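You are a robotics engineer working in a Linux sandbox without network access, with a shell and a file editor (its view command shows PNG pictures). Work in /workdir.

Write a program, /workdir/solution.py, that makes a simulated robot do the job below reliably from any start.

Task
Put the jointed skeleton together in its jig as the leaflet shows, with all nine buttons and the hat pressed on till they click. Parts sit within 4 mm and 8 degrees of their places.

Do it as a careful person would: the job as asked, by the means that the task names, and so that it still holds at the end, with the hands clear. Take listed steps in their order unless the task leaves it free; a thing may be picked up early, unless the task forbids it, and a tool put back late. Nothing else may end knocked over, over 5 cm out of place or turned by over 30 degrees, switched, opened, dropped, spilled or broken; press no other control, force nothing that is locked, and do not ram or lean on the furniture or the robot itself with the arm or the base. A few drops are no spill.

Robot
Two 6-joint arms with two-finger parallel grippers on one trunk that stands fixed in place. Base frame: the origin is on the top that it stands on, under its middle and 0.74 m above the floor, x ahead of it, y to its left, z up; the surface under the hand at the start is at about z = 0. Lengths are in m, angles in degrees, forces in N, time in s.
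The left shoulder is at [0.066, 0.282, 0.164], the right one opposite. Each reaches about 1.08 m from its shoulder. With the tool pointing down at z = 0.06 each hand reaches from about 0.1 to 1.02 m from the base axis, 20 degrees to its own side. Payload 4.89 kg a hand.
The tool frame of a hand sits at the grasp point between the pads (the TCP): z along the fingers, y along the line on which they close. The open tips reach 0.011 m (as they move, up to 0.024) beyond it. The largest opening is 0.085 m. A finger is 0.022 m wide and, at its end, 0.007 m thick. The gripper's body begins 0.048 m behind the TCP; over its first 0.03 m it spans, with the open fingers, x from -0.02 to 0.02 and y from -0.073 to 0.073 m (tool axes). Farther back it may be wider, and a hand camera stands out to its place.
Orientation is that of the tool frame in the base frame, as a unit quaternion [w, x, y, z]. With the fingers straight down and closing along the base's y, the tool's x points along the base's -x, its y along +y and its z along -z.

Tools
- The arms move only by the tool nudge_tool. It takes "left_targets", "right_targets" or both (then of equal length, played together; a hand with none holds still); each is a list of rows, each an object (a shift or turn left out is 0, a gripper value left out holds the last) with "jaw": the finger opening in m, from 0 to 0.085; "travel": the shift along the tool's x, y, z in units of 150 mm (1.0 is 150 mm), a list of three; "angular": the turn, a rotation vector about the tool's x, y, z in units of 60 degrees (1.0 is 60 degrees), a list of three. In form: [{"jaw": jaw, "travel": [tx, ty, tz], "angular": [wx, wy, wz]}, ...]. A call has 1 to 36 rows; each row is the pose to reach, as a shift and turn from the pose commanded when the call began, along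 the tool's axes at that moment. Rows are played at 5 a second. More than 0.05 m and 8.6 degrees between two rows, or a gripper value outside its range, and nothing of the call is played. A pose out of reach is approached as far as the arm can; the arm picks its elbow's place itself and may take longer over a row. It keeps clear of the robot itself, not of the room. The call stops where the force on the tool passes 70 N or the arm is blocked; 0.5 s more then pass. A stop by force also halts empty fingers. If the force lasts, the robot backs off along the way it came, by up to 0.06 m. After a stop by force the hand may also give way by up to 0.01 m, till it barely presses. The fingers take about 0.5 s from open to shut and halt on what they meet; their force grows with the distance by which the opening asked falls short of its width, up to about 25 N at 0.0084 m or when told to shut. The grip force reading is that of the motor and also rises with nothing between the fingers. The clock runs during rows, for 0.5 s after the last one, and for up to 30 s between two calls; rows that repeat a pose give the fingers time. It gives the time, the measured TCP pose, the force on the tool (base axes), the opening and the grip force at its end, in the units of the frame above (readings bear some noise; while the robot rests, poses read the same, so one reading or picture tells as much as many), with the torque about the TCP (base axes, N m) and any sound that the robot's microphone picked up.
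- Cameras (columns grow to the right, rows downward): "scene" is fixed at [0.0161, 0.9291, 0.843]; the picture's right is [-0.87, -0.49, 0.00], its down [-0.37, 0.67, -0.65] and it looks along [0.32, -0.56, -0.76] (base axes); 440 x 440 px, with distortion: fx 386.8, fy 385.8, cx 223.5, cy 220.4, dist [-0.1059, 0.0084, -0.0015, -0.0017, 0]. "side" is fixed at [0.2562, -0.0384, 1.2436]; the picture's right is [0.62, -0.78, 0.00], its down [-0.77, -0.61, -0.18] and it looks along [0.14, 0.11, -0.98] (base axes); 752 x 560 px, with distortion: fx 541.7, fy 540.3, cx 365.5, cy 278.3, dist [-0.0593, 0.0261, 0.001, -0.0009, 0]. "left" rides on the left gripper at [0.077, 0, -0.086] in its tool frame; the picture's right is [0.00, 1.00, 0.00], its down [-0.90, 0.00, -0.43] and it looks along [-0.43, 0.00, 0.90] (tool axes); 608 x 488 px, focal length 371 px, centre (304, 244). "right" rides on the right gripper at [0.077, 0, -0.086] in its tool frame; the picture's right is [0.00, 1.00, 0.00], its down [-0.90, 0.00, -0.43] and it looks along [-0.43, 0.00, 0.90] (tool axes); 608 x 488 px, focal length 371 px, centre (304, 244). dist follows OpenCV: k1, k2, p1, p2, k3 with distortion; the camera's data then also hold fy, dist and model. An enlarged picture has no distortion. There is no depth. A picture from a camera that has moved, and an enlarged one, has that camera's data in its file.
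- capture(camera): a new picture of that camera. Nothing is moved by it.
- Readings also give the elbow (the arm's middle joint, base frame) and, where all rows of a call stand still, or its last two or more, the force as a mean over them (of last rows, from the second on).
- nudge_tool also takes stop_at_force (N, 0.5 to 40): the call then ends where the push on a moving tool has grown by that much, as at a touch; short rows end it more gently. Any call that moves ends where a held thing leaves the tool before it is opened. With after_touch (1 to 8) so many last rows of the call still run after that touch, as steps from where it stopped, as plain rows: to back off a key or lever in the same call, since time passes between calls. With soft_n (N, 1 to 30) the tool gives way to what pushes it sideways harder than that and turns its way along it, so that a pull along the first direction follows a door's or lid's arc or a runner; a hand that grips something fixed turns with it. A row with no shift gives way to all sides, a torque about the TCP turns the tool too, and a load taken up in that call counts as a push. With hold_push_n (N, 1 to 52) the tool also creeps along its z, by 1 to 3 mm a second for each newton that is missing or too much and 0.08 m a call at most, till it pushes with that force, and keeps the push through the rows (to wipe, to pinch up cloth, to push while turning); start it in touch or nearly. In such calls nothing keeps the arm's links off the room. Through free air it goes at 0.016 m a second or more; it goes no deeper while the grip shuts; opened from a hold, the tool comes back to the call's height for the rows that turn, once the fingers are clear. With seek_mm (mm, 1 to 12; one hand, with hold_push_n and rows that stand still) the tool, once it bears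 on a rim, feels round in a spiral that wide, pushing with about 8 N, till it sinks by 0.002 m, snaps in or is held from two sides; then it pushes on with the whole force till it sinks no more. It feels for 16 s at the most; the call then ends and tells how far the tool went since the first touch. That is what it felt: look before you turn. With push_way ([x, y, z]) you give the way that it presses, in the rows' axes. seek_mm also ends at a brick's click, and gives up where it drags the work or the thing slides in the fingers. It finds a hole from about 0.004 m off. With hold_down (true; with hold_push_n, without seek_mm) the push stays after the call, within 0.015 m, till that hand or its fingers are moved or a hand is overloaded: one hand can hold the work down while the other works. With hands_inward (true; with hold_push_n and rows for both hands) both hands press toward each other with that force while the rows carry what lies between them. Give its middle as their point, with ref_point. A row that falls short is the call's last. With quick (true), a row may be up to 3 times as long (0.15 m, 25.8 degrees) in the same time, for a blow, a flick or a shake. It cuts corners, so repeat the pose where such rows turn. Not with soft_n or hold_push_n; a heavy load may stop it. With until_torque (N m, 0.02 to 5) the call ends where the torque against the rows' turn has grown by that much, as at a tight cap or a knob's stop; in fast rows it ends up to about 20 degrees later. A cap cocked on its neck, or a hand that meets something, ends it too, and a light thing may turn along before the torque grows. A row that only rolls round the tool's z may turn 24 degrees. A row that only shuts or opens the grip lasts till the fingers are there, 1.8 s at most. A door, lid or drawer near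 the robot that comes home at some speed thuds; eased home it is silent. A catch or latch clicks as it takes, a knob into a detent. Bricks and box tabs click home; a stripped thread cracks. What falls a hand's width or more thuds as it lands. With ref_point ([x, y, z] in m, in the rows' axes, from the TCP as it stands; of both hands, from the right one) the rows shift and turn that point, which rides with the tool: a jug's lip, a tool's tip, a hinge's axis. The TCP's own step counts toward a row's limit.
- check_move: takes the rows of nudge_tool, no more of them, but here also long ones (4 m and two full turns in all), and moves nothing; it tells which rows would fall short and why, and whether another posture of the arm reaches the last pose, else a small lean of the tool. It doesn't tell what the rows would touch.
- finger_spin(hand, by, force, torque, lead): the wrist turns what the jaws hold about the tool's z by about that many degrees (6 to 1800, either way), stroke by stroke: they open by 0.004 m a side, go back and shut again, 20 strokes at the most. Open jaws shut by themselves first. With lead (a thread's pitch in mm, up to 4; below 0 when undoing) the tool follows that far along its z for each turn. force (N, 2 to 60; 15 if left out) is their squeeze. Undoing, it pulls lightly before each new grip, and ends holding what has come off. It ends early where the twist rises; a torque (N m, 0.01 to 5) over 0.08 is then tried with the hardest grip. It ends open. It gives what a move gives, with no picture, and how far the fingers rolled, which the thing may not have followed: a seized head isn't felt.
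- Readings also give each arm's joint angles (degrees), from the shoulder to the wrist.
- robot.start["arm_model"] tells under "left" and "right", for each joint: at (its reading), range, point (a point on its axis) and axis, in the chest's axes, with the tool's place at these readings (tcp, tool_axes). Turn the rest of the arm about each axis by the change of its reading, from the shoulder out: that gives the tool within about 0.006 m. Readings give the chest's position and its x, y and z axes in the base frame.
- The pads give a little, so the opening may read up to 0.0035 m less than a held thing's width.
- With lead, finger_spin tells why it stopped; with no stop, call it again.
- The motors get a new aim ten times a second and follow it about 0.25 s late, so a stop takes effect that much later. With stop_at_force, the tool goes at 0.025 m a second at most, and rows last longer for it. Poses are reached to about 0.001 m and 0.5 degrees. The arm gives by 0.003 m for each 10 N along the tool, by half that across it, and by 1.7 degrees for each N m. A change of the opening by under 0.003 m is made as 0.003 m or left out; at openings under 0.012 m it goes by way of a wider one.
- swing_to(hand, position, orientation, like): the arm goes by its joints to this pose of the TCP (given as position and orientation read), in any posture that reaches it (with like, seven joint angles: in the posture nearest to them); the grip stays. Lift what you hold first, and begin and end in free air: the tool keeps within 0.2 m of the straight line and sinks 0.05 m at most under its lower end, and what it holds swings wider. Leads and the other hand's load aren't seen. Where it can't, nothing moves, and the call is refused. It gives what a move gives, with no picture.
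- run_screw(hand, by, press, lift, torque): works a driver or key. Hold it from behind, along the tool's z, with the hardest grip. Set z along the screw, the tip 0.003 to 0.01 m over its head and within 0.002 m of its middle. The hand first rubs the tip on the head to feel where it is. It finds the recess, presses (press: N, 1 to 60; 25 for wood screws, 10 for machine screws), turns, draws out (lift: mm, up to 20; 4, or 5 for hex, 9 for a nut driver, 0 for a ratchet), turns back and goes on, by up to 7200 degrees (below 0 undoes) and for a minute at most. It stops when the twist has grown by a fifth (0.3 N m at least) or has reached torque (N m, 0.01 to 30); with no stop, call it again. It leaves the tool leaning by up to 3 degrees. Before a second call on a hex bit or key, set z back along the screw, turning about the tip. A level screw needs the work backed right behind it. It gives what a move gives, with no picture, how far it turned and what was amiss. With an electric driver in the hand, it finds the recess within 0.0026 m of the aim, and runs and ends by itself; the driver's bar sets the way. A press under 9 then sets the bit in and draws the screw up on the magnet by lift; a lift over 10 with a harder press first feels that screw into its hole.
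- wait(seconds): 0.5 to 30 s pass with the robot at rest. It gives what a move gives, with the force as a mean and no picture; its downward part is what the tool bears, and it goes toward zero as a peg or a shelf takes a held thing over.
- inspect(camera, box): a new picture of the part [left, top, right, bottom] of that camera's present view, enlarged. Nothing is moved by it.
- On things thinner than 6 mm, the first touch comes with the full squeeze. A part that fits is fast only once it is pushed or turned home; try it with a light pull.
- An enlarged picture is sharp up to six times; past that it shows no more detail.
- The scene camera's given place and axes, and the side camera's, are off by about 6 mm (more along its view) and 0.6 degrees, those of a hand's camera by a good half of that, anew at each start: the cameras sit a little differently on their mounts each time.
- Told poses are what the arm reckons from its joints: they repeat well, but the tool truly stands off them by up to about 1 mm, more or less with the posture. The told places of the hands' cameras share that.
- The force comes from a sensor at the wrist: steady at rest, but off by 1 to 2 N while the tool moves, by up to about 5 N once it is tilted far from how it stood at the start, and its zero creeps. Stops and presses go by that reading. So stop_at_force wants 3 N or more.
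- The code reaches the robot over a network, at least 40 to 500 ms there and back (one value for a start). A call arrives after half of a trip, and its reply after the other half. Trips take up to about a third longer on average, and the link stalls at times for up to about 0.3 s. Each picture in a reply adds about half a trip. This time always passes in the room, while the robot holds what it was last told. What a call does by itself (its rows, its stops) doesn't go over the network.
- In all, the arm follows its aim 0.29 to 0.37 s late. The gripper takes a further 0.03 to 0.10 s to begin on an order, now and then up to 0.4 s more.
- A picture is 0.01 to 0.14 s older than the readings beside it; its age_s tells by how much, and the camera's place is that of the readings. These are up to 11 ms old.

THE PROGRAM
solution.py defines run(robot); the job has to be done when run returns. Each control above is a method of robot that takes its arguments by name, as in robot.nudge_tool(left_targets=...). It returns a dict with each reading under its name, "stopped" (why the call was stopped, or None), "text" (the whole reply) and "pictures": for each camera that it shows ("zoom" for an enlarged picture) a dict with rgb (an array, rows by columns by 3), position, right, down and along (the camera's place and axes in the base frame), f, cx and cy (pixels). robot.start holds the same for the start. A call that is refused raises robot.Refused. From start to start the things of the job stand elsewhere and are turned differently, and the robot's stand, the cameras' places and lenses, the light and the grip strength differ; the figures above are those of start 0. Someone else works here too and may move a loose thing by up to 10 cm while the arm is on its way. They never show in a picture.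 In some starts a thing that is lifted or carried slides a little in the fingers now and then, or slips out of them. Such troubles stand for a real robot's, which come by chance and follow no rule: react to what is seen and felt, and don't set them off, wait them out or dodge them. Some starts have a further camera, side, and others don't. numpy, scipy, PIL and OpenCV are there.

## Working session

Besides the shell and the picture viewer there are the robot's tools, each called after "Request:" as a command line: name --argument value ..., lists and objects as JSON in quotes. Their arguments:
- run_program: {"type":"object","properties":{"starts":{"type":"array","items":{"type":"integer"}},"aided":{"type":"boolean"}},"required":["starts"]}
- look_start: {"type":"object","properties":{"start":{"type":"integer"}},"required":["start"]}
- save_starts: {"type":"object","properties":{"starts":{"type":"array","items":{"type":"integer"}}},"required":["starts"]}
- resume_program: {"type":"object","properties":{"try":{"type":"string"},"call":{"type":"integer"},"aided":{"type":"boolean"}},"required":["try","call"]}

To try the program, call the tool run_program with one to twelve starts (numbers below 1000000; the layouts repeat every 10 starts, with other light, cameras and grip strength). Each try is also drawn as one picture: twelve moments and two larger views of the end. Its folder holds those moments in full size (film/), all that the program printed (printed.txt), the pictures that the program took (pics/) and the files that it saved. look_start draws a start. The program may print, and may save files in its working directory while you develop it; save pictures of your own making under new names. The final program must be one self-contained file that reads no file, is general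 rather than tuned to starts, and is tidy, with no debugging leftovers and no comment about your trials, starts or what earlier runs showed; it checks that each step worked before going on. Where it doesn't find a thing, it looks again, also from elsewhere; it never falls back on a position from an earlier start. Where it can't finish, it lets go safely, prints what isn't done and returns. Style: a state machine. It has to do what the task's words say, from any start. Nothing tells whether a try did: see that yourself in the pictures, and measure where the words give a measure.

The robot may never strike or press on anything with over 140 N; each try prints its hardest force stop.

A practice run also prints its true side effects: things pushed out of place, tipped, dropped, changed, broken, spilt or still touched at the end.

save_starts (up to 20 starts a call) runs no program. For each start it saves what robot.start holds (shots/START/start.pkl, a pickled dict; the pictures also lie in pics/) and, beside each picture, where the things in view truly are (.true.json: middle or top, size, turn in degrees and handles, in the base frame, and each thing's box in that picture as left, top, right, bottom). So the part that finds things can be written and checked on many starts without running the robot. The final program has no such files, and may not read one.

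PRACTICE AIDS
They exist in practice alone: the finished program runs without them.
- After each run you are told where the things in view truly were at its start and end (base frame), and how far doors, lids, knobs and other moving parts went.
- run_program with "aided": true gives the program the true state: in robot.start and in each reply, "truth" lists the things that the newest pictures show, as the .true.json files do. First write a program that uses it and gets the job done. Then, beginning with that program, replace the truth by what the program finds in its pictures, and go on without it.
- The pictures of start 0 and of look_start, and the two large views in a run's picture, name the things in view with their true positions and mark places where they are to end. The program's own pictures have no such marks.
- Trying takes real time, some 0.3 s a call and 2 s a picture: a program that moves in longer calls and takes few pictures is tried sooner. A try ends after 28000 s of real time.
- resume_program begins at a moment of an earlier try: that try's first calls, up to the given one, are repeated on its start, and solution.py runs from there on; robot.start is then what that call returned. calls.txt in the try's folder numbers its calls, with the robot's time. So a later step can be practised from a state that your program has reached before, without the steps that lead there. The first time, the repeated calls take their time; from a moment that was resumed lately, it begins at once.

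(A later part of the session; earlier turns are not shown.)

View /tmp/g.png

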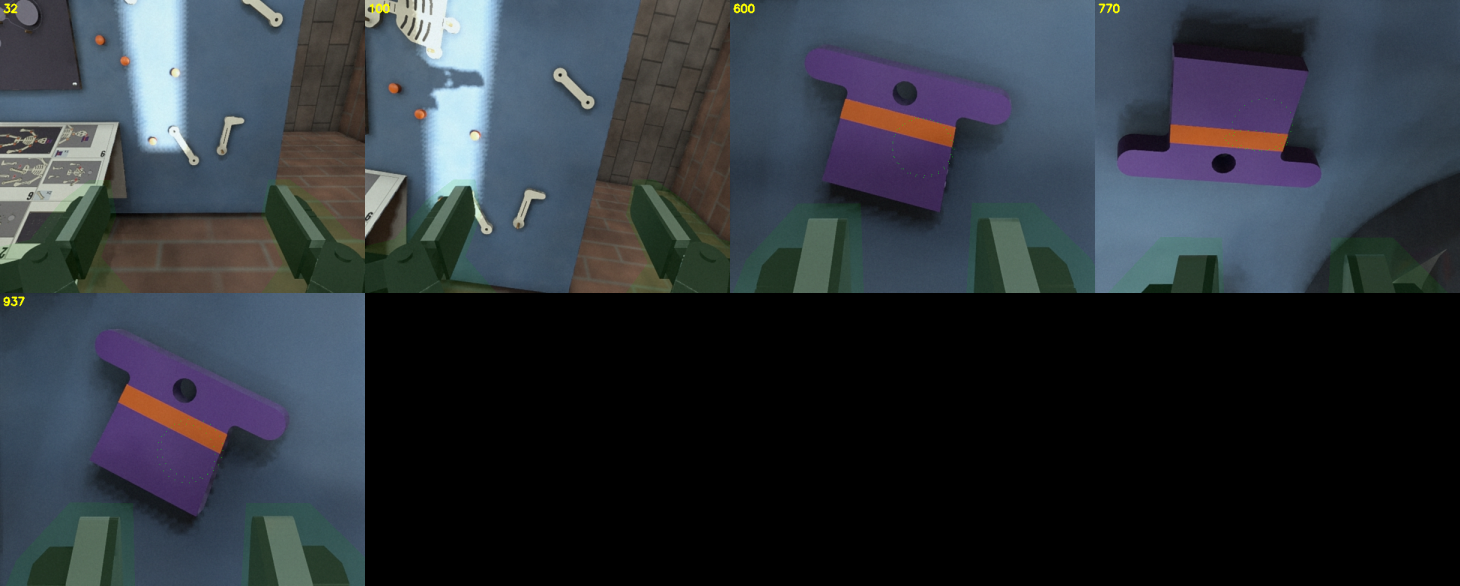

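```bash
cd /workdir && wc -l src/*.py && cat build.sh && cat src/00_head.py src/10_parts.py
```

```text
   92 src/00_head.py
  148 src/10_parts.py
  224 src/20_vision.py
  156 src/30_model.py
  132 src/40_arm.py
   62 src/50_grips.py
  101 src/55_table.py
  433 src/60_job.py
 1348 total
#!/bin/sh
cd /workdir
if [ "$1" = final ]; then cat src/*.py > solution.py; else cat src/*.py dev/debug.py $1 > solution.py; fi
python3 -c "import ast;ast.parse(open('/workdir/solution.py').read())" && wc -l solution.py
"""Assembles the jointed skeleton in its jig, in the order of the leaflet.

Lengths are in metres (the drawings of the parts in millimetres), angles in degrees, and a pose is a
4 x 4 matrix in the base frame.
"""
from collections import Counter
from copy import copy
from dataclasses import dataclass

import cv2
import numpy as np
from scipy.spatial.transform import Rotation

MM = 0.001


# ---------------------------------------------------------------- geometry

def turn(axis, angle):
    """Pose (or stack of poses) turned about the x, y or z axis."""
    angle = np.radians(angle)
    i, j = {"x": (1, 2), "y": (2, 0), "z": (0, 1)}[axis]
    pose = np.broadcast_to(np.eye(4), np.shape(angle) + (4, 4)).copy()
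    pose[..., i, i] = pose[..., j, j] = np.cos(angle)
    pose[..., j, i] = np.sin(angle)
    pose[..., i, j] = -np.sin(angle)
    return pose


def shift(x, y, z):
    pose = np.eye(4)
    pose[:3, 3] = x, y, z
    return pose


def flat(x, y, z, yaw):
    """Pose of something that lies level."""
    return shift(x, y, z) @ turn("z", yaw)


def twist(step):
    """Pose from a shift and a rotation vector in radians."""
    pose = shift(*step[:3])
    pose[:3, :3] = Rotation.from_rotvec(step[3:6]).as_matrix()
    return pose


def untwist(pose):
    return np.r_[pose[:3, 3], Rotation.from_matrix(pose[:3, :3]).as_rotvec()]


def inverse(pose):
    return np.linalg.inv(pose)


def apply(pose, points):
    return np.asarray(points) @ pose[:3, :3].T + pose[:3, 3]


def yaw_of(pose):
    return np.degrees(np.arctan2(pose[1, 0], pose[0, 0]))


def levelled(pose, z=0.0):
    return flat(*pose[:2, 3], z, yaw_of(pose))


def tilt_of(pose):
    return np.degrees(np.arccos(np.clip(pose[2, 2], -1, 1)))


def angle_between(a, b):
    return np.degrees(np.linalg.norm(untwist(inverse(a) @ b)[3:]))


def distance(a, b):
    """Horizontal distance of two poses."""
    return np.linalg.norm(a[:2, 3] - b[:2, 3])


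def wrap(angle):
    return (angle + 180) % 360 - 180


def segment_distance(points, start, end):
    way = end - start
    part = ((points - start) * way).sum(-1) / np.maximum((way * way).sum(-1), 1e-12)
    return np.linalg.norm(points - start - np.clip(part, 0, 1)[..., None] * way, axis=-1)


DOWN = turn("y", 180)



# ---------------------------------------------------------------- the parts

PLATE, PEG_TOP, JIG_TOP = 8 * MM, 22 * MM, 8.9 * MM
COMPASS = turn("z", np.arange(0, 360, 2.0))[:, :2, 0]


def pair(u, v, radius):
    return [(u, v, radius), (-u, v, radius)]


class Shape:
    """A flat part, drawn as a union of convex hulls of circles (u, v, radius), with its origin on its underside."""

    def __init__(self, name, hulls, tint="pale", height=PLATE, pegs=(), peg_top=PEG_TOP, symmetry=1, printed=False,
                 lean=np.eye(4)):
        self.name, self.tint, self.height, self.symmetry = name, tint, height, symmetry
        self.wall = 0 if printed else height
        self.hulls = [np.array(hull, float) * MM for hull in hulls]
        self.bounds = [(hull[:, :2] @ COMPASS.T + hull[:, 2:]).max(0) for hull in self.hulls]
        self.pegs = np.array([(u * MM, v * MM, peg_top) for u, v in pegs]).reshape(-1, 3)
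        self.top = peg_top if pegs else height
        rims = [self.rim_of(hull) for hull in self.hulls]
        self.solids = [prism(points[::2], 0, height) for points, _ in rims]
        self.solids += [prism(peg[:2] + 3.2 * MM * COMPASS[::20], height, peg_top) for peg in self.pegs]
        points, normals = (np.concatenate(column) for column in zip(*rims))
        outer = np.sort(self.hull_gaps(points), 0)[1:].min(0, initial=1.0) > 0.6 * MM
        outer &= points[:, 0] * lean[2, 0] < 0.08        # of a leaning board only the foot is looked for
        self.rim = apply(lean, np.c_[points[outer], np.full(outer.sum(), height)])
        self.normals = apply(lean, np.c_[normals[outer], np.zeros(outer.sum())])
        self.tangents = np.cross(self.normals, lean[:3, 2])
        self.level = self.rim[:, 2] < height + 0.01
        self.middle = (self.rim[self.level].min(0) + self.rim[self.level].max(0)) / 2
        self.radius = np.linalg.norm(self.rim[self.level] - self.middle, axis=1).max()

    @staticmethod
    def rim_of(hull):
        """Points a millimetre apart round a hull, and their outward normals."""
        farthest = hull[(hull[:, :2] @ COMPASS.T + hull[:, 2:]).argmax(0)]
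        corners = farthest[:, :2] + farthest[:, 2:] * COMPASS
        corners = np.r_[corners, corners[:1]]
        run = np.r_[0, np.cumsum(np.linalg.norm(np.diff(corners, axis=0), axis=1))]
        steps = np.linspace(0, run[-1], round(run[-1] / MM), endpoint=False)
        points = np.stack([np.interp(steps, run, corners[:, i]) for i in (0, 1)], 1)
        along = np.roll(points, -1, 0) - np.roll(points, 1, 0)
        return points, along[:, ::-1] * (1, -1) / np.linalg.norm(along, axis=1, keepdims=True)

    def hull_gaps(self, points):
        reach = points[..., :2] @ COMPASS.T
        return np.array([(reach - bound).max(-1) for bound in self.bounds])

    def gap(self, points):
        """How far points of the part's own frame lie outside its outline (below 0: inside)."""
        return self.hull_gaps(points).min(0)


def prism(points, low, high):
    return np.concatenate([np.c_[points, np.full(len(points), z)] for z in (low, high)])


def link_bone(name, length):
    ends = [[(0, length / 2, 11)], [(0, -length / 2, 11)]]
    return Shape(name, ends + [[(0, length / 2, 6.85), (0, -length / 2, 6.85)]], symmetry=2)


def shin_bone(name, toe):
    return Shape(name, [[(0, 0, 11)], [(0, 0, 6.8), (0, -67, 6.8)], [(0, -69, 9), (toe, -73, 5.5)]], pegs=[(0, 0)])


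RIB_CAGE = Shape(
    "rib cage",
    [[(0, 0, 11)], [(46, -22, 11)], [(-46, -22, 11)], [(0, -8, 8), (0, -120, 8)],
     pair(37, -21, 6) + pair(34.6, -57.4, 6) + pair(16, -71, 13), pair(28, -127, 11) + pair(23, -116, 6) + [(0, -132, 10)]],
    pegs=[(0, 0), (46, -22), (-46, -22), (28, -127), (-28, -127)])
FOREARM = Shape(
    "forearm",
    [[(0, 0, 11)], [(0, 0, 6.8), (0, -55, 6.8)], [(0, -60, 11.5)], [(0, -79, 3.5), (0, -60, 5)]]
    + [[(14.1 * s, -72.6, 3.1), (8.1 * s, -60.5, 3.1)] for s in (1, -1)]
    + [[(6.9 * s, -77.6, 3.3), (4 * s, -60.5, 5)] for s in (1, -1)],
    pegs=[(0, 0)])
LEFT_SHIN, RIGHT_SHIN = shin_bone("left shin", -26), shin_bone("right shin", 26)
UPPER_ARM, THIGH = link_bone("upper arm", 66), link_bone("thigh", 82)
SKULL = Shape("skull", [[(0, 0, 11)], [(0, 0, 7), (0, 20, 7)], [(0, 50, 27)] + pair(7.7, 23.1, 8.3)],
              pegs=[(0, 68)], peg_top=14 * MM)
HAT = Shape("hat", [pair(24, -2, 4.2), pair(15, 2, 0.1) + pair(16.9, 29.9, 0.1)], tint="purple")
BUTTON = Shape("button", [[(0, 0, 8)]], tint="orange", height=9.3 * MM, symmetry=360)
KIT = {RIB_CAGE: 1, FOREARM: 2, LEFT_SHIN: 1, RIGHT_SHIN: 1, UPPER_ARM: 2, THIGH: 2, SKULL: 1, BUTTON: 9, HAT: 1}


def slot(u, v, yaw):
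    return flat(u * MM, v * MM, JIG_TOP, yaw)


SLOTS = {                                               # the places printed on the jig; sides as the leaflet shows them
    "rib cage": (RIB_CAGE, slot(0, 0, 0)),
    "left forearm": (FOREARM, slot(-95, -66.3, -8)), "right forearm": (FOREARM, slot(95, -66.3, 14)),
    "left shin": (LEFT_SHIN, slot(-52, -205.4, 6)), "right shin": (RIGHT_SHIN, slot(52, -205.4, -6))}
JOINTS = {                                              # the part that bears a joint's peg, and which of its pegs
    "neck": ("rib cage", 0), "left shoulder": ("rib cage", 2), "right shoulder": ("rib cage", 1),
    "left elbow": ("left forearm", 0), "right elbow": ("right forearm", 0),
    "left hip": ("rib cage", 4), "right hip": ("rib cage", 3),
    "left knee": ("left shin", 0), "right knee": ("right shin", 0)}
LINKS = {f"{side} {shape.name}": (shape, f"{side} {upper}", f"{side} {lower}")
         for shape, upper, lower in ((UPPER_ARM, "shoulder", "elbow"), (THIGH, "hip", "knee")) for side in ("left", "right")}
STEPS = {**{name: entry[0] for name, entry in (SLOTS | LINKS).items()}, "skull": SKULL,
         **{f"{joint} button": BUTTON for joint in JOINTS}, "hat": HAT}


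def jig_print(*names):
    hulls = [np.c_[apply(SLOTS[name][1], hull * (1, 1, 0))[:, :2], hull[:, 2]] for name in names for hull in SLOTS[name][0].hulls]
    return Shape("jig", [hull / MM for hull in hulls], height=JIG_TOP, printed=True)


JIG, PRINTS = jig_print(*SLOTS), {name: jig_print(name) for name in SLOTS}
JIG_PLATE = Shape("jig's plate", [pair(135, 125, 0.5) + pair(135, -313, 0.5)], height=JIG_TOP)

LEAFLET_WIDTH, LEAFLET_HEIGHT, LEAFLET_SLOPE = 0.426, 0.305, 60
LEAFLET = Shape("leaflet", [[(x / MM, y / MM, 0.1) for x in (0, LEAFLET_HEIGHT) for y in (-LEAFLET_WIDTH / 2, LEAFLET_WIDTH / 2)]],
                height=2 * MM, printed=True, lean=turn("y", -LEAFLET_SLOPE))
LEAFLET.solids = [np.r_[apply(turn("y", -LEAFLET_SLOPE), LEAFLET.solids[0]), LEAFLET.solids[0] * (0.62, 1, 1)]]


@dataclass(eq=False)
class Thing:
    shape: Shape
    pose: np.ndarray
    match: float = 1.0                                  # how much of its outline in view a picture confirmed
    share: float = 1.0                                  # how much of its outline was in view
    askew: bool = False                                 # it doesn't lie flat on the table

    @property
    def trust(self):
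        return self.match * self.share ** 0.4

    @property
    def middle(self):
        return apply(self.pose, self.shape.middle)

    def gap(self, points):
        return self.shape.gap(apply(inverse(self.pose), points))

    def overlaps(self, other):
        return (self.gap(other.outline) < MM).mean() > 0.25

    @property
    def outline(self):
        return apply(self.pose, self.shape.rim[::4])
```

```bash
cd /workdir && cat src/20_vision.py src/30_model.py
```

```text
# ---------------------------------------------------------------- seeing

TABLE_AREA = np.array([(-0.06, -0.86), (0.8, 0.86)])
LEVEL = np.array([9, 9, 0.5, 1, 1, 200]) * MM          # how freely a fit may shift (m) and turn (rad) a part
LOOSE = np.array([15, 15, 8, 20, 20, 200]) * MM
ASKEW = np.array([9, 9, 6, 150, 150, 200]) * MM
SEATED = np.array([2, 2, 0.1, 0.5, 0.5, 40]) * MM
ORANGE = np.float32([1, -0.6, -0.6])


def tip_at(opening):
    """How far the fingertips reach beyond the TCP."""
    return np.interp(opening, (0.03, 0.045, 0.06, 0.085), (0.0238, 0.0218, 0.019, 0.011))


def finger_solids(opening):
    tip, inner = tip_at(opening), opening / 2 - 1.5 * MM
    pad = [(0.012, inner, tip + MM), (0.012, inner + 0.011, tip + MM), (0.012, inner + 0.017, tip - 0.016),
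           (0.012, inner, tip - 0.04), (0.012, inner + 0.018, tip - 0.04)]
    link = [(0.016, inner + 0.001, tip - 0.036), (0.012, inner + 0.031, tip - 0.042), (0.02, 0.006, -0.06), (0.01, 0.07, -0.07)]
    return [np.r_[np.multiply(part, (1, side, 1)), np.multiply(part, (-1, side, 1))]
            for part in (pad, link) for side in (1, -1)]


def camera_pose(data):
    pose = shift(*data["position"])
    pose[:3, :3] = Rotation.from_matrix(np.c_[data["right"], data["down"], data["along"]]).as_matrix()
    return pose


class Picture:
    """A picture from a hand's camera, with a mask of what the fingers and other things hide."""

    def __init__(self, data, correction):
        self.rgb = np.float32(data["rgb"])
        red, green, blue = np.moveaxis(np.log(self.rgb + 15), 2, 0)
        self.tints = {"pale": self.rgb[..., 0].copy(), "orange": self.rgb @ ORANGE, "purple": 120 * red - 150 * green + 30 * blue}
        self.told = camera_pose(data)
        self.camera = self.told @ correction
        self.focal, self.centre = data["f"], np.array([data["cx"], data["cy"]]) - 0.5
        self.hidden = np.zeros(self.rgb.shape[:2], np.float32)

    def project(self, points):
        local = (points - self.camera[:3, 3]) @ self.camera[:3, :3]
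        return np.float32(self.centre + self.focal * local[..., :2] / np.maximum(local[..., 2:], 5 * MM))

    def pixel_size(self, point):
        return max((point - self.camera[:3, 3]) @ self.camera[:3, 2], 0.05) / self.focal

    def sample(self, image, points):
        return cv2.remap(image, self.project(points), None, cv2.INTER_LINEAR, borderMode=cv2.BORDER_REPLICATE)

    def shows(self, points):
        return cv2.remap(self.hidden, self.project(points), None, cv2.INTER_LINEAR, borderValue=1.0) == 0

    def behind(self, pose, solids):
        """The same picture, in which these convex solids hide what lies behind them."""
        other = copy(self)
        other.hidden = self.hidden.copy()
        for solid in solids:
            outline = cv2.convexHull(self.project(apply(pose, solid)))
            cv2.fillConvexPoly(other.hidden, np.int32(outline.round()), 1.0)
        return other

    def behind_things(self, things):
        return self.behind(np.eye(4), [apply(thing.pose, solid) for thing in things for solid in thing.shape.solids])

    def fall(self, points, tint):
        """How steeply a tint falls off along each row of points."""
        profiles = cv2.GaussianBlur(self.sample(self.tints[tint], points), (7, 3), 1.2, sigmaY=0.6)
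        return np.maximum(profiles[:, :-2] - profiles[:, 2:], 0) * self.shows(points[:, 1:-1])

    def edges(self, shape, pose, reach):
        """Looks for a shape's outline within reach of a pose. A wall that faces the camera shows two edges.

        Gives the outline points that have an edge, the normals of the planes of sight through these edges, the
        points' offsets from the planes, which of them face the camera, and how many points were in view.
        """
        rim, normals = apply(pose, shape.rim), shape.normals @ pose[:3, :3].T
        step = max(0.5 * self.pixel_size(rim.mean(0)), 0.1 * MM)
        count = int(np.ceil(reach / step)) + 3
        points = rim[:, None] + step * np.arange(-count, count + 1)[:, None] * normals[:, None]
        in_view = self.shows(points[:, count - 3:count + 4]).all(1)
        fall = self.fall(points, shape.tint)
        facing = (((self.camera[:3, 3] - rim) * normals).sum(1) > 0) & (shape.wall > 0)
        fall[facing] += self.fall(points - shape.wall * pose[:3, 2], shape.tint)[facing]
        nearness = 1 - 0.5 * np.linspace(-1, 1, fall.shape[1]) ** 2
        best = (fall * nearness)[:, 1:-1].argmax(1) + 1
        before, peak, after = (fall[np.arange(len(rim)), best + i] for i in (-1, 0, 1))
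        offset = (best + 1 - count + np.clip((after - before) / (4 * peak - 2 * before - 2 * after + 1e-6), -1, 1)) * step
        found = in_view & (peak > max(3.0, 0.15 * np.percentile(peak, 70)))
        planes = np.cross(rim - self.camera[:3, 3], shape.tangents @ pose[:3, :3].T)
        planes /= (planes * normals).sum(1, keepdims=True)
        return rim[found], planes[found], offset[found], facing[found], in_view.sum()

    def fit(self, shape, pose, freedom=LEVEL, reach=4 * MM):
        """The thing of this shape that lies near a pose."""
        motion, match, share = align([(self, Thing(shape, pose))], freedom, reach)
        return Thing(shape, motion @ pose, match, share)

    def is_printed(self, thing):
        """Tells a bone's print on the jig from a bone, which is yellower than the jig."""
        rim, normals = thing.shape.rim, thing.shape.normals
        inner, outer = (self.sample(self.rgb, apply(thing.pose, rim + way * normals)[None])[0] + 1 for way in (-3 * MM, 4 * MM))
        return np.median(np.log(inner[:, 1] / inner[:, 2] * outer[:, 2] / outer[:, 1])) < 0.13

    def is_orange(self, thing):
        """Tells a button from other round things, such as the skull's eyes."""
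        colours = self.sample(self.rgb, apply(thing.pose, thing.shape.solids[0] * (0.7, 0.7, 1))[None])[0]
        return np.percentile(colours @ ORANGE / (colours[:, 0] + 10), 85) > 0.35

    def glare(self):
        """The mask of what is too bright to show anything."""
        return cv2.morphologyEx(np.uint8(self.rgb[..., 1] > 238), cv2.MORPH_OPEN, np.ones((9, 9)))

    def table_edge(self):
        """How far ahead the table ends, if the picture shows that."""
        x, y = np.meshgrid(np.arange(0.62, 0.9, 2 * MM), np.arange(-0.6, 0.6, 5 * MM))
        points = np.dstack([x, y, 0 * x])
        profiles = self.sample(self.tints["orange"], points)[self.shows(points).all(1)]
        return x[0, np.median(np.diff(profiles), 0).argmax()] if len(profiles) > 15 else None

    def search(self, shapes, floor=0.0, freedom=LEVEL, trust=0.8):
        """Finds the things of these shapes that lie at about the height of a floor."""
        cell = 2 * MM
        grid = np.stack(np.meshgrid(*(np.arange(low, high, cell) for low, high in TABLE_AREA.T)), -1)
        found = []
        for shape in shapes:
            points = np.dstack([grid, np.full(grid.shape[:2], floor + shape.height)])
            in_view = np.uint8(self.shows(points))
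            left, top, width, height = cv2.boundingRect(in_view)
            if min(width, height) < 10:
                continue
            crop = np.s_[top:top + height, left:left + width]
            blur = 0.4 * cell / self.pixel_size(points[crop].mean((0, 1)))
            view = self.sample(cv2.GaussianBlur(self.tints[shape.tint], (0, 0), blur), points[crop])
            slope = np.dstack(np.gradient(cv2.GaussianBlur(view, (0, 0), 0.8))[::-1])
            slope *= cv2.erode(in_view[crop], np.ones((3, 3)))[..., None] / (np.linalg.norm(slope, axis=2, keepdims=True) + 4)
            for row, column, yaw in best_matches(slope, shape, cell):
                pose = flat(*grid[crop][row, column], floor, yaw) @ shift(*-shape.middle[:2], 0)
                found.append(self.fit(shape, pose, freedom, 3 * MM + shape.radius / 30))
        return [thing for thing in found if thing.trust > trust and (thing.shape is not BUTTON or self.is_orange(thing))]


def best_matches(slope, shape, cell):
    """The cells and turns at which a shape's outline agrees best with a field of edge directions."""
    size = int(shape.radius / cell) + 2
    yaws = np.arange(0, 360 / shape.symmetry, 360 / np.ceil(shape.radius / (1.2 * MM)))
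    rim, normals, scores = shape.rim[shape.level] - shape.middle, shape.normals[shape.level], []
    for yaw in yaws:
        columns, rows = np.int32(apply(turn("z", yaw), rim)[:, :2].T / cell + size + 0.5)
        kernel = np.zeros((2 * size + 1, 2 * size + 1, 2), np.float32)
        np.add.at(kernel, (rows, columns), apply(turn("z", yaw), -normals)[:, :2] / len(rows))
        scores.append(sum(cv2.filter2D(slope[..., i], -1, kernel[..., i], borderType=cv2.BORDER_CONSTANT) for i in (0, 1)))
    best = np.max(scores, 0)
    peaks = np.argwhere((best > 0.33) & (best == cv2.dilate(best, np.ones((7, 7)))))
    peaks = sorted(peaks, key=lambda peak: -best[tuple(peak)])[:KIT.get(shape, 1) + 8]
    return [(row, column, yaws[np.argmax([score[row, column] for score in scores])]) for row, column in peaks]


def align(sights, freedom, reach):
    """Moves things together until their outlines lie on the edges of their pictures.

    Gives the motion, the share of the outlines in view that then has an edge, and the share that is in view.
    """
    middle = np.mean([thing.middle for _, thing in sights], 0)
    grain = max(0.6 * sights[0][0].pixel_size(middle), 0.25 * MM)
    stiffness = np.diag(np.r_[freedom, 0.2 * grain] ** -2.0)
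    motion, gone = np.eye(4), np.zeros(7)
    for reach in np.maximum(reach * np.array([1, 1, 0.6, 0.4, 0.25, 0.15, 0.15]), 1.5 * grain):
        *columns, in_view = zip(*(picture.edges(thing.shape, motion @ thing.pose, reach) for picture, thing in sights))
        points, planes, offsets, facing = (np.concatenate(column) for column in columns)
        pivot = apply(motion, middle)
        slopes = np.c_[planes, np.cross(points - pivot, planes), np.ones(len(points))]
        step = robust_step(slopes, offsets - gone[6], max(reach / 3, 0.5 * grain) * (1 + facing), stiffness, gone)
        motion = shift(*pivot) @ twist(step) @ shift(*-pivot) @ motion
        gone += step
    matched = (np.abs(offsets - gone[6]) < 1.5 * grain).sum()
    return motion, matched / max(sum(in_view), 15), sum(in_view) / sum(len(thing.shape.rim) for _, thing in sights)


def robust_step(slopes, offsets, noise, stiffness, gone):
    """A least-squares step that gives little weight to stray edges and is held back by a prior."""
    step = np.zeros(len(gone))
    for _ in range(4):
        weights = 1 / (noise ** 2 + (offsets - slopes @ step) ** 2) / 4
        step = np.linalg.solve(slopes.T * weights @ slopes + stiffness, slopes.T * weights @ offsets - stiffness @ gone)
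    return step


def distinct(things):
    """Of things that overlap, keeps the one that was seen best."""
    kept = []
    for thing in sorted(things, key=lambda thing: -thing.trust):
        near = [other for other in kept if np.linalg.norm(other.middle - thing.middle) < other.shape.radius + thing.shape.radius]
        if not any(other.overlaps(thing) for other in near):
            kept.append(thing)
    return kept


def calibrate(pictures, jig):
    """Finds how a hand's camera really sits, and the jig with it, from pictures of the jig's print."""
    correction, jig, gone = np.eye(4), levelled(jig), np.zeros(13)
    stiffness = np.diag((np.array([5, 5, 5, 10, 10, 10, 50, 50, 0.01, 2, 2, 100, 0.1]) * MM) ** -2.0)
    for round_ in range(8):
        slopes, offsets = [], []
        middle = apply(jig, JIG.middle)
        for picture in pictures:
            picture.camera = picture.told @ correction
            seen = picture.fit(JIG, jig, LOOSE, 12 * MM).pose if round_ < 3 else jig
            points, planes, offset, *_ = picture.edges(JIG, seen, 2 * MM)
            offset += ((points - apply(jig @ inverse(seen), points)) * planes).sum(1)
            local, sights = apply(inverse(picture.camera), points), planes @ picture.camera[:3, :3]
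            slopes.append(np.c_[-sights, -np.cross(local, sights), planes, np.cross(points - middle, planes), np.ones(len(points))])
            offsets.append(offset - gone[12])
        step = robust_step(np.concatenate(slopes), np.concatenate(offsets), 3 * MM if round_ < 2 else 0.4 * MM, stiffness, gone)
        correction = correction @ twist(step)
        jig = shift(*middle) @ twist(step[6:]) @ shift(*-middle) @ jig
        gone += step
    for picture in pictures:
        picture.camera = picture.told @ correction
    return correction, jig, np.mean(np.abs(np.concatenate(offsets)) < 0.7 * MM)

# ---------------------------------------------------------------- the robot's shape

BASE = np.array([0.06, 0.42, 0.164])          # the left arm's; the right arm is its mirror image
UPPER, FORE, WRIST, ASIDE, TOOL = 0.425, 0.392, 0.1, 0.134, 0.242
HAND_BALLS = np.array(                        # x, y, z and radius in the tool's frame
    [(0, 0, z, 0.04) for z in (-0.26, -0.22, -0.18, -0.14, -0.1)]
    + [(0.082, 0, -0.099, 0.02), (-0.042, 0, -0.105, 0.018)]
    + [(0, y, z, 0.016) for y in (-0.055, 0.055) for z in (-0.085, -0.06)]
    + [(0, y, -0.035, 0.016) for y in (-0.03, 0.03)]
    + [(0, y, z, 0.011) for y in (-0.016, 0.016) for z in (-0.01, 0.014)])
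FINGER_BALLS = HAND_BALLS[:, 2] > -0.02
POST = [((0, 0, 0), (0, 0, 0.02), 0.05), ((0, 0, 0), (0, 0, 0.16), 0.025),
        ((0, 0, 0.16), (-0.1, 0, 0.16), 0.04), ((-0.08, 0, 0.16), (-0.35, 0, 0.9), 0.035)]
POST = [np.array(column, float)[None] for column in zip(*POST)]
ROW_SHIFT, ROW_TURN = 0.04, 7.5
SELF_GAP, ROOM_GAP, AMPLE = 0.018, 0.004, 0.018       # the least gaps to keep, and what is ample beyond them
RESTS = np.array([(heading, 0.33, 0.32, 0, 0, 0) for heading in (60, 105, 160)], float)


def mirror_of(side):
    return np.array([1.0, 1.0 if side == "left" else -1.0, 1.0, 1.0])


def posture_of(side, pose):
    """An arm's posture: heading, reach of the wrist, height of the TCP, and the wrist's three angles."""
    mirror = mirror_of(side)
    pose = pose * mirror * mirror[:, None]
    wrist = pose[..., :3, 3] - TOOL * pose[..., :3, 2] - BASE
    radius = np.maximum(np.hypot(wrist[..., 0], wrist[..., 1]), ASIDE + MM)
    heading = np.degrees(np.arctan2(wrist[..., 1], wrist[..., 0]) + np.arcsin(ASIDE / radius))
    angles = Rotation.from_matrix((turn("z", -heading) @ pose @ DOWN)[..., :3, :3]).as_euler("YXZ", degrees=True)
    return np.stack([wrap(heading), np.sqrt(radius ** 2 - ASIDE ** 2), pose[..., 2, 3], *angles.T], -1)


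class Figure:
    """An arm in a series of postures: its tool poses, its links as capsules, and which postures exist."""

    def __init__(self, side, postures):
        heading, reach, height, pitch, roll, spin = np.atleast_2d(postures).T
        plane = turn("z", heading)
        ahead, across, up = (plane[:, :3, i] for i in range(3))
        tool = plane @ turn("y", pitch) @ turn("x", roll) @ turn("z", spin) @ DOWN
        rise = height - TOOL * tool[:, 2, 2] - BASE[2]
        out = reach - WRIST * np.cos(np.radians(pitch))
        high = rise + WRIST * np.sin(np.radians(pitch))
        cosine = (out ** 2 + high ** 2 - UPPER ** 2 - FORE ** 2) / (2 * UPPER * FORE)
        bend = np.arccos(np.clip(cosine, -1, 1))
        lean = np.arctan2(out, high) - np.arctan2(FORE * np.sin(bend), UPPER + FORE * np.cos(bend))

        def at(along, aside, above):
            return BASE + np.reshape(along, (-1, 1)) * ahead - aside * across + np.reshape(above, (-1, 1)) * up

        elbow = UPPER * np.sin(lean), UPPER * np.cos(lean)
        centre = at(reach, ASIDE, rise)
        knuckle = at(out, ASIDE, high)
        tool[:, :3, 3] = centre + TOOL * tool[:, :3, 2]
        mirror = mirror_of(side)
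        links = [(at(0, 0, -0.164), at(0, 0, -0.1), 0.075), (at(0, 0, -0.1), at(0, 0, 0.02), 0.06),
                 (at(0, 0.038, 0), at(0, 0.158, 0), 0.06), (at(0, 0.138, 0), at(elbow[0], 0.138, elbow[1]), 0.05),
                 (at(elbow[0], 0.027, elbow[1]), at(elbow[0], 0.147, elbow[1]), 0.07),
                 (at(elbow[0], 0.007, elbow[1]), at(out, 0.007, high), 0.038),
                 (at(out, -0.013, high), knuckle, 0.05), (knuckle - 0.2 * (centre - knuckle), centre, 0.04),
                 (centre, tool[:, :3, 3] - 0.07 * tool[:, :3, 2], 0.07)]
        self.starts = np.stack([link[0] for link in links], 1) * mirror[:3]
        self.ends = np.stack([link[1] for link in links], 1) * mirror[:3]
        self.radii = np.array([link[2] for link in links])
        self.tool = tool * mirror * mirror[:, None]
        bend, lean = np.degrees(bend), np.degrees(lean)
        self.possible = ((bend > 25) & (bend < 162) & (np.abs(lean) < 93) & (np.abs(heading) < 168)
                         & (np.abs(spin) < 171) & (np.abs(roll) < 65) & (lean + bend - pitch < 268))

    def link_balls(self, link, count):
        steps = np.linspace(0, 1, count)[:, None]
        start, end = self.starts[:, link, None], self.ends[:, link, None]
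        return start + steps * (end - start), np.full(count, self.radii[link])

    def tool_balls(self, balls):
        return balls[:, :3] @ self.tool[:, :3, :3].transpose(0, 2, 1) + self.tool[:, None, :3, 3], balls[:, 3]


def gap_between(balls, starts, ends, radii):
    """Least gap between balls and capsules, for each posture."""
    centres, sizes = balls
    gaps = segment_distance(centres[:, :, None], starts[:, None], ends[:, None]) - sizes[:, None] - radii
    return gaps.min((1, 2))


def join(*groups):
    return np.concatenate([group[0] for group in groups], 1), np.concatenate([group[1] for group in groups])


class Room:
    """Tells how much room an arm has, and finds ways for it."""

    def __init__(self):
        self.leaflet = None
        self.wall = 0.7                       # how far ahead there is room

    def furniture_gap(self, balls):
        centres, sizes = balls
        x, y, z = np.moveaxis(apply(shift(-0.46, 0, 0) if self.leaflet is None else inverse(self.leaflet), centres), -1, 0)
        beside = -1.0 if self.leaflet is None else np.abs(y) - LEAFLET_WIDTH / 2
        ahead = z * np.cos(np.radians(LEAFLET_SLOPE)) - x * np.sin(np.radians(LEAFLET_SLOPE))
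        above = z - LEAFLET_HEIGHT * np.sin(np.radians(LEAFLET_SLOPE))
        return (np.minimum(np.maximum(np.maximum(ahead, beside), above), self.wall - centres[..., 0]) - sizes).min(1)

    def clearance(self, side, postures, idle, load=None):
        """The room to spare in each posture, while the other arm stands in the posture idle; below 0 won't do."""
        arm, other = Figure(side, postures), Figure(opposite(side), idle)
        hand = arm.tool_balls(HAND_BALLS)
        wrist = join(hand, arm.link_balls(6, 3), arm.link_balls(7, 2))
        whole = join(wrist, arm.link_balls(3, 6), arm.link_balls(4, 3), arm.link_balls(5, 7))
        gaps = [gap_between(wrist, arm.starts[:, :4], arm.ends[:, :4], arm.radii[:4]) - SELF_GAP,
                gap_between(whole, *POST) - SELF_GAP,
                gap_between(whole, other.starts, other.ends, other.radii) - SELF_GAP,
                self.furniture_gap(whole) - ROOM_GAP,
                (hand[0][..., 2] - hand[1])[:, ~FINGER_BALLS].min(1) - PEG_TOP]
        if load is not None:
            balls = arm.tool_balls(load)
            gaps += [self.furniture_gap(balls), gap_between(balls, *POST)]
            gaps += [gap_between(balls, figure.starts[:, :4], figure.ends[:, :4], arm.radii[:4]) for figure in (arm, other)]
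        return np.where(arm.possible, np.min(gaps, 0), -1.0)

    def routes(self, side, start, goal, idle, load=None):
        """Series of tool poses that lead from one posture to another; first those that are low, short and roomy."""
        direct = leg(side, start, goal)
        if self.clearance(side, direct, idle, load).min() > AMPLE:
            yield Figure(side, direct).tool
        ways = [direct]
        for height in (0, 0.2, 0.36):
            for reach in (None, 0.3, 0.4, 0.5):
                vias = [np.r_[end[0], reach or end[1], max(height, end[2]), end[3:]] for end in (start, goal)]
                for corners in ([start, *vias, goal], [start, vias[0], goal], [start, vias[1], goal]):
                    ways.append(np.concatenate([leg(side, a, b) for a, b in zip(corners, corners[1:])]))
        least = min(self.clearance(side, np.array([start, goal]), idle, load).min(), 0) - 2 * MM
        costs = []
        for postures in ways:
            spare = self.clearance(side, postures, idle, load)
            tight = np.maximum(1 - spare / AMPLE, 0)
            costs.append(len(postures) + 8 * (tight ** 2).sum() + 30 * postures[:, 2].max() if spare.min() > least else np.inf)
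        for index in np.argsort(costs)[:12]:
            if costs[index] < np.inf:
                yield Figure(side, ways[index]).tool


def opposite(side):
    return "right" if side == "left" else "left"


def leg(side, start, goal):
    """Postures after start up to goal, a row apart."""
    tool = Figure(side, np.linspace(start, goal, 9)).tool
    strides = np.linalg.norm(np.diff(tool[:, :3, 3], axis=0), axis=1) / ROW_SHIFT
    turns = Rotation.from_matrix(tool[1:, :3, :3] @ tool[:-1, :3, :3].transpose(0, 2, 1)).magnitude() / np.radians(ROW_TURN)
    return np.linspace(start, goal, int(8 * max(strides.max(), turns.max())) + 2)[1:]
```

```bash
cd /workdir && cat src/40_arm.py src/50_grips.py src/55_table.py
```

```text
# ---------------------------------------------------------------- moving an arm

class Setback(Exception):
    """Something didn't go as planned."""


def deeper(tool, depth):
    """A tool pose moved along the fingers."""
    return tool @ shift(0, 0, depth)


class Arm:
    def __init__(self, robot, side):
        self.robot, self.side = robot, side
        self.clicked = False
        self.read(robot.start)
        self.aim = self.pose                              # the pose that the arm was last told
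        self.lens = robot.start["pictures"][side]
        self.mount = inverse(self.pose) @ camera_pose(self.lens)
        self.correction = np.eye(4)                       # from the camera's told pose to its true one

    def read(self, reply):
        w, *axis = reply[f"{self.side}_orientation"]
        self.pose = shift(*reply[f"{self.side}_position"])
        self.pose[:3, :3] = Rotation.from_quat([*axis, w]).as_matrix()
        self.opening = reply[f"{self.side}_width"]
        self.clicked |= any(sound in str(reply.get("heard")) for sound in ("snap", "click"))

    @property
    def posture(self):
        return posture_of(self.side, self.aim)

    def targets(self, poses, jaw=None):
        """Tool poses as the rows of a call."""
        rows, last = [], np.zeros(3)
        for pose in poses:
            step = untwist(inverse(self.aim) @ pose)
            angles = np.degrees(step[3:])
            if np.linalg.norm(angles - last) > 180:
                angles *= 1 - 360 / np.linalg.norm(angles)
            rows.append({"travel": (step[:3] / 0.15).tolist(), "angular": (angles / 60).tolist()})
            last = angles
        if jaw is not None:
            rows[0]["jaw"] = float(jaw)
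        return {f"{self.side}_targets": rows}

    def allows(self, poses):
        """Asks the robot whether the arm can go through these tool poses."""
        picks = np.unique(np.linspace(0, len(poses) - 1, 36).round().astype(int))
        return "fall short" not in self.robot.check_move(**self.targets([poses[i] for i in picks]))["text"]

    def play(self, poses, jaw=None, **options):
        """Goes through tool poses. Gives the reason if the robot stopped on the way, else None."""
        for first in range(0, len(poses), 20):
            batch = poses[first:first + 20]
            reply = self.robot.nudge_tool(**self.targets(batch, jaw), **options)
            self.read(reply)
            self.aim = self.pose if reply["stopped"] else batch[-1]
            if reply["stopped"]:
                return reply["stopped"]
        return None

    def follow(self, poses, jaw=None):
        """Goes through tool poses in free air, and comes to rest."""
        stopped = self.play([*poses, poses[-1]], jaw)
        error = np.linalg.norm((self.pose - poses[-1])[:3, 3])
        if error > 3 * MM or angle_between(self.pose, poses[-1]) > 2:
            self.aim = self.pose
        if stopped or error > 15 * MM:
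            raise Setback(stopped or f"the {self.side} arm fell short")

    def line(self, goal, stride):
        step = untwist(inverse(self.aim) @ goal)
        count = int(max(np.linalg.norm(step[:3]) / stride, np.degrees(np.linalg.norm(step[3:])) / ROW_TURN)) + 1
        return [self.aim @ twist(step * (i + 1) / count) for i in range(count)]

    def retreat(self, height, stride=0.015):
        """Draws the hand back along its fingers until it is so much higher."""
        self.follow(self.line(raised(self.aim, height), stride))

    def settle(self, goal):
        """Goes to a pose and takes out what the joints fall short by."""
        self.follow(self.line(goal, 0.02))
        for _ in range(3):
            error = untwist(inverse(self.pose) @ goal)
            if np.linalg.norm(error[:2]) < 0.35 * MM and np.degrees(np.linalg.norm(error[3:])) < 0.5:
                break
            self.follow([self.aim @ twist(0.85 * error)])

    def feel(self, goal, force, stride=2 * MM):
        """Goes slowly along the fingers as far as a goal, unless it meets this force, and ends barely pressing."""
        start = self.aim
        stopped = self.play(self.line(deeper(start, self.short_of(goal)), stride), stop_at_force=force)
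        reached = deeper(start, (inverse(start) @ self.pose)[2, 3])
        if stopped:
            self.aim = reached
        elif self.short_of(goal) > MM:
            self.play([reached])

    def short_of(self, goal):
        """How far a tool pose still lies ahead of the fingers."""
        return (inverse(self.pose) @ goal)[2, 3]

    def grip(self, opening):
        self.play([self.aim] * 2, opening)

    def picture(self, point=None, radius=None):
        """A picture of all that the camera sees, or an enlarged one of what lies round a point."""
        if point is None:
            return self.develop(self.robot.capture(camera=self.side)["pictures"][self.side])
        x, y, depth = apply(inverse(self.pose @ self.mount @ self.correction), point)
        focal = self.lens["f"] / depth
        return self.enlarge(self.lens["cx"] + focal * x, self.lens["cy"] + focal * y, focal * radius)

    def enlarge(self, column, row, radius):
        size = np.array(self.lens["rgb"].shape[1::-1])
        half = size / 2 * np.clip(2 * radius / size[1], 0.2, 1)
        middle = np.clip((column, row), half, size - half)
        box = [int(value) for value in np.r_[middle - half, middle + half].round()]
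        return self.develop(self.robot.inspect(camera=self.side, box=box)["pictures"]["zoom"])

    def develop(self, data):
        return Picture(data, self.correction).behind(self.pose, finger_solids(self.opening))


def raised(tool, height):
    """Tool poses drawn back along the fingers until they are so much higher."""
    tool = tool.copy()
    tool[..., :3, 3] += height * tool[..., :3, 2] / tool[..., 2:3, 2]
    return tool


# ---------------------------------------------------------------- ways to hold the parts

PLAY = 3.5 * MM                                           # between a part and each open finger


@dataclass(eq=False)
class Grip:
    hold: np.ndarray                                      # the tool's pose in the part's frame
    width: float
    direct: bool                                          # the part can go into the jig in this grip
    cost: float

    @property
    def opening(self):
        return self.width + 2 * PLAY

    @property
    def fingers(self):
        """Points on the ends of the open fingers, in the part's frame."""
        tip, inner = tip_at(self.opening), self.opening / 2
        return apply(self.hold, [(x, side * (inner + out), tip - up) for x in (-0.011, 0, 0.011) for side in (1, -1)
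                                 for out, up in ((0, 0), (0.007, 0), (0.012, 0.005), (0.014, 0.018))])


def grips_at(u, v, directions, width, direct=False, height=1.5, cost=0.0):
    """Grips that pinch a part at a place of its drawing, upright or, to get it out of a corner, leaning."""
    grips = []
    for direction in directions:
        for yaw in (direction - 90, direction + 90):
            for lean in (0, -15, 15, -30, 30, -45, 45):
                corner = 0.011 * np.sin(np.radians(abs(lean)))
                pinch = -0.011 * np.sign(lean) * min(abs(lean) / 40, 0.9)
                hold = flat(u * MM, v * MM, height * MM + corner - abs(pinch) * corner / 0.011, yaw) @ turn("y", lean) @ DOWN
                hold = hold @ shift(-pinch, 0, -tip_at(width * MM))
                grips.append(Grip(hold, width * MM, direct and not lean, cost + abs(lean) / 10))
    return grips


def peg_grips(shape):
    return [grip for peg in shape.pegs for grip in grips_at(*peg[:2] / MM, range(0, 180, 30), 6, height=9.5, cost=4)]


def link_grips(half):
    shaft = grips_at(0, 0, [0], 13.7, True) + [grip for v in (9, -9) for grip in grips_at(0, v, [0], 13.7, cost=1)]
    return shaft + [grip for end in (1, -1) for direction in (0, 28, -28)
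                    for grip in grips_at(-7 * end * np.sin(np.radians(direction)), end * (half + 7 * np.cos(np.radians(direction))),
                                         [direction], 22, cost=3)]


GRIPS = {
    RIB_CAGE: grips_at(0, -97, [0], 16, True) + peg_grips(RIB_CAGE),
    FOREARM: grips_at(0, -24.5, [0], 13.6, True) + grips_at(0, -36, [0], 13.6, cost=1) + peg_grips(FOREARM),
    UPPER_ARM: link_grips(33),
    THIGH: link_grips(41),
    SKULL: grips_at(0, 0, [0], 22, True) + grips_at(0, 46, [0, 26, -26], 54, cost=1),
    HAT: grips_at(0, 12, [90], 36.2, True) + grips_at(0, 19, [0], 33.5, cost=2),
    BUTTON: grips_at(0, 0, range(0, 180, 15), 16, True, height=3),
}
GRIPS.update({shin: grips_at(0, -28, [0], 13.6, True) + grips_at(0, -44, [0], 13.6, cost=1) + peg_grips(shin)
              for shin in (LEFT_SHIN, RIGHT_SHIN)})


# ---------------------------------------------------------------- what lies on the table

class Table:
    """What is known of the jig, the parts that lie about and the parts that are fitted."""

    def __init__(self):
        self.jig = None
        self.loose = []
        self.fitted = {}                                  # by their steps

    @property
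    def plate(self):
        return Thing(JIG_PLATE, self.jig)

    def lying(self, shape):
        return [thing for thing in self.loose if thing.shape is shape]

    @property
    def complete(self):
        shapes = Counter(thing.shape for thing in [*self.loose, *self.fitted.values()])
        return all(shapes[shape] >= count for shape, count in KIT.items())

    def note(self, picture):
        """Adds the things that a picture shows lying flat on the table."""
        found = picture.behind_things(self.fitted.values()).search(KIT)
        self.loose = distinct([thing for thing in found if self.plate.gap(thing.outline).min() > -4 * MM] + self.loose)

    def note_stray(self, picture, shape):
        """Adds a part that has come to lie on the jig, or askew on something else."""
        picture = picture.behind_things([*self.fitted.values(), *self.lying(shape)])
        found = [thing for floor in (0.005, 0.015, 0.025) for thing in picture.search([shape], floor, ASKEW, 0.7)
                 if -3 * MM < thing.middle[2] - shape.height < 0.04 and not (shape.tint == "pale" and picture.is_printed(thing))]
        for thing in distinct(found)[:1]:
            thing.askew = True
            self.loose.append(thing)

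    def sights(self, picture):
        """What a picture may show of the prints and the fitted bones, each with what lies above it masked."""
        sights = []
        things = [*self.fitted.values(), *(Thing(shape, self.jig) for name, shape in PRINTS.items() if name not in self.fitted)]
        for layer in (3, 2, 1, 0):
            level = [thing for thing in things if round(thing.pose[2, 3] / PLATE) == layer]
            sights += [(picture, thing) for thing in level if layer < 3]
            picture = picture.behind_things(level)
        return sights

    def offset(self, picture):
        """Where the assembly is in a picture, as a motion from where it is noted."""
        motion, match, _ = align(self.sights(picture), np.array([1, 1, 0.4, 1, 1, 4]) * MM, 2.5 * MM)
        return motion if match > 0.5 else np.eye(4)

    def remeasure(self, picture):
        """Notes anew just where each fitted bone lies."""
        offset = self.offset(picture)
        for masked, thing in self.sights(picture):
            seen = masked.fit(thing.shape, offset @ thing.pose, SEATED, 2.5 * MM)
            if seen.trust > 0.7:
                thing.pose = levelled(inverse(offset) @ seen.pose, thing.pose[2, 3])

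    def peg(self, joint):
        part, index = JOINTS[joint]
        return apply(self.fitted[part].pose, self.fitted[part].shape.pegs[index])[:2]

    def seats(self, step):
        """The poses, all as good as each other, in which a step's part is to end."""
        if step in SLOTS:
            return [self.jig @ SLOTS[step][1]]
        if step in LINKS:
            upper, lower = (self.peg(joint) for joint in LINKS[step][1:])
            yaw = np.degrees(np.arctan2(*(upper - lower)[::-1]))
            return [flat(*(upper + lower) / 2, JIG_TOP + PLATE, yaw + side) for side in (90, -90)]
        if step == "skull":
            head = apply(self.jig, (0, 0.049, 0))[:2] - self.peg("neck")
            return [flat(*self.peg("neck"), JIG_TOP + PLATE, np.degrees(np.arctan2(head[1], head[0])) - 90)]
        if step == "hat":
            return [self.fitted["skull"].pose @ shift(*SKULL.pegs[0, :2], PLATE)]
        return [flat(*self.peg(step.removesuffix(" button")), JIG_TOP + 2.05 * PLATE, yaw) for yaw in range(0, 360, 30)]

    def crowding(self, thing, grips):
        """How far the open fingers stay from everything else, for each grip."""
        points = apply(thing.pose, np.array([grip.fingers for grip in grips]))
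        gaps = np.minimum(points[..., 2] + 2 * MM, 0.02)
        for other in [*self.loose, *self.fitted.values(), self.plate]:
            if other is not thing and other.gap(thing.middle) < thing.shape.radius + 0.06:
                over = points[..., 2] - other.pose[2, 3] - other.shape.height
                gaps = np.minimum(gaps, np.maximum(other.gap(points), over + 2 * MM))
        return gaps.min(1)

    def free_spots(self, shape, near):
        """For each open place on the table, the nearest first, the ways in which a part can lie there with room all round."""
        places = [(x, y) for x in np.arange(0.2, 0.62, 0.03) for y in np.arange(-0.6, 0.61, 0.03)
                  if np.hypot(x - BASE[0], abs(y) - BASE[1]) > 0.3]
        for margin in (0.03, 0.016):
            for x, y in sorted(places, key=lambda place: np.linalg.norm(place - near[:2, 3])):
                others = [other for other in (self.plate, *self.loose) if other.gap(np.array([x, y, 0])) < shape.radius + margin]
                things = [Thing(shape, flat(x, y, 0, yaw_of(near) + yaw) @ shift(*-shape.middle[:2], 0)) for yaw in range(0, 360, 45)]
                things = [thing for thing in things if all(other.gap(thing.outline).min() > margin for other in others)]
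                if things:
                    yield things
```

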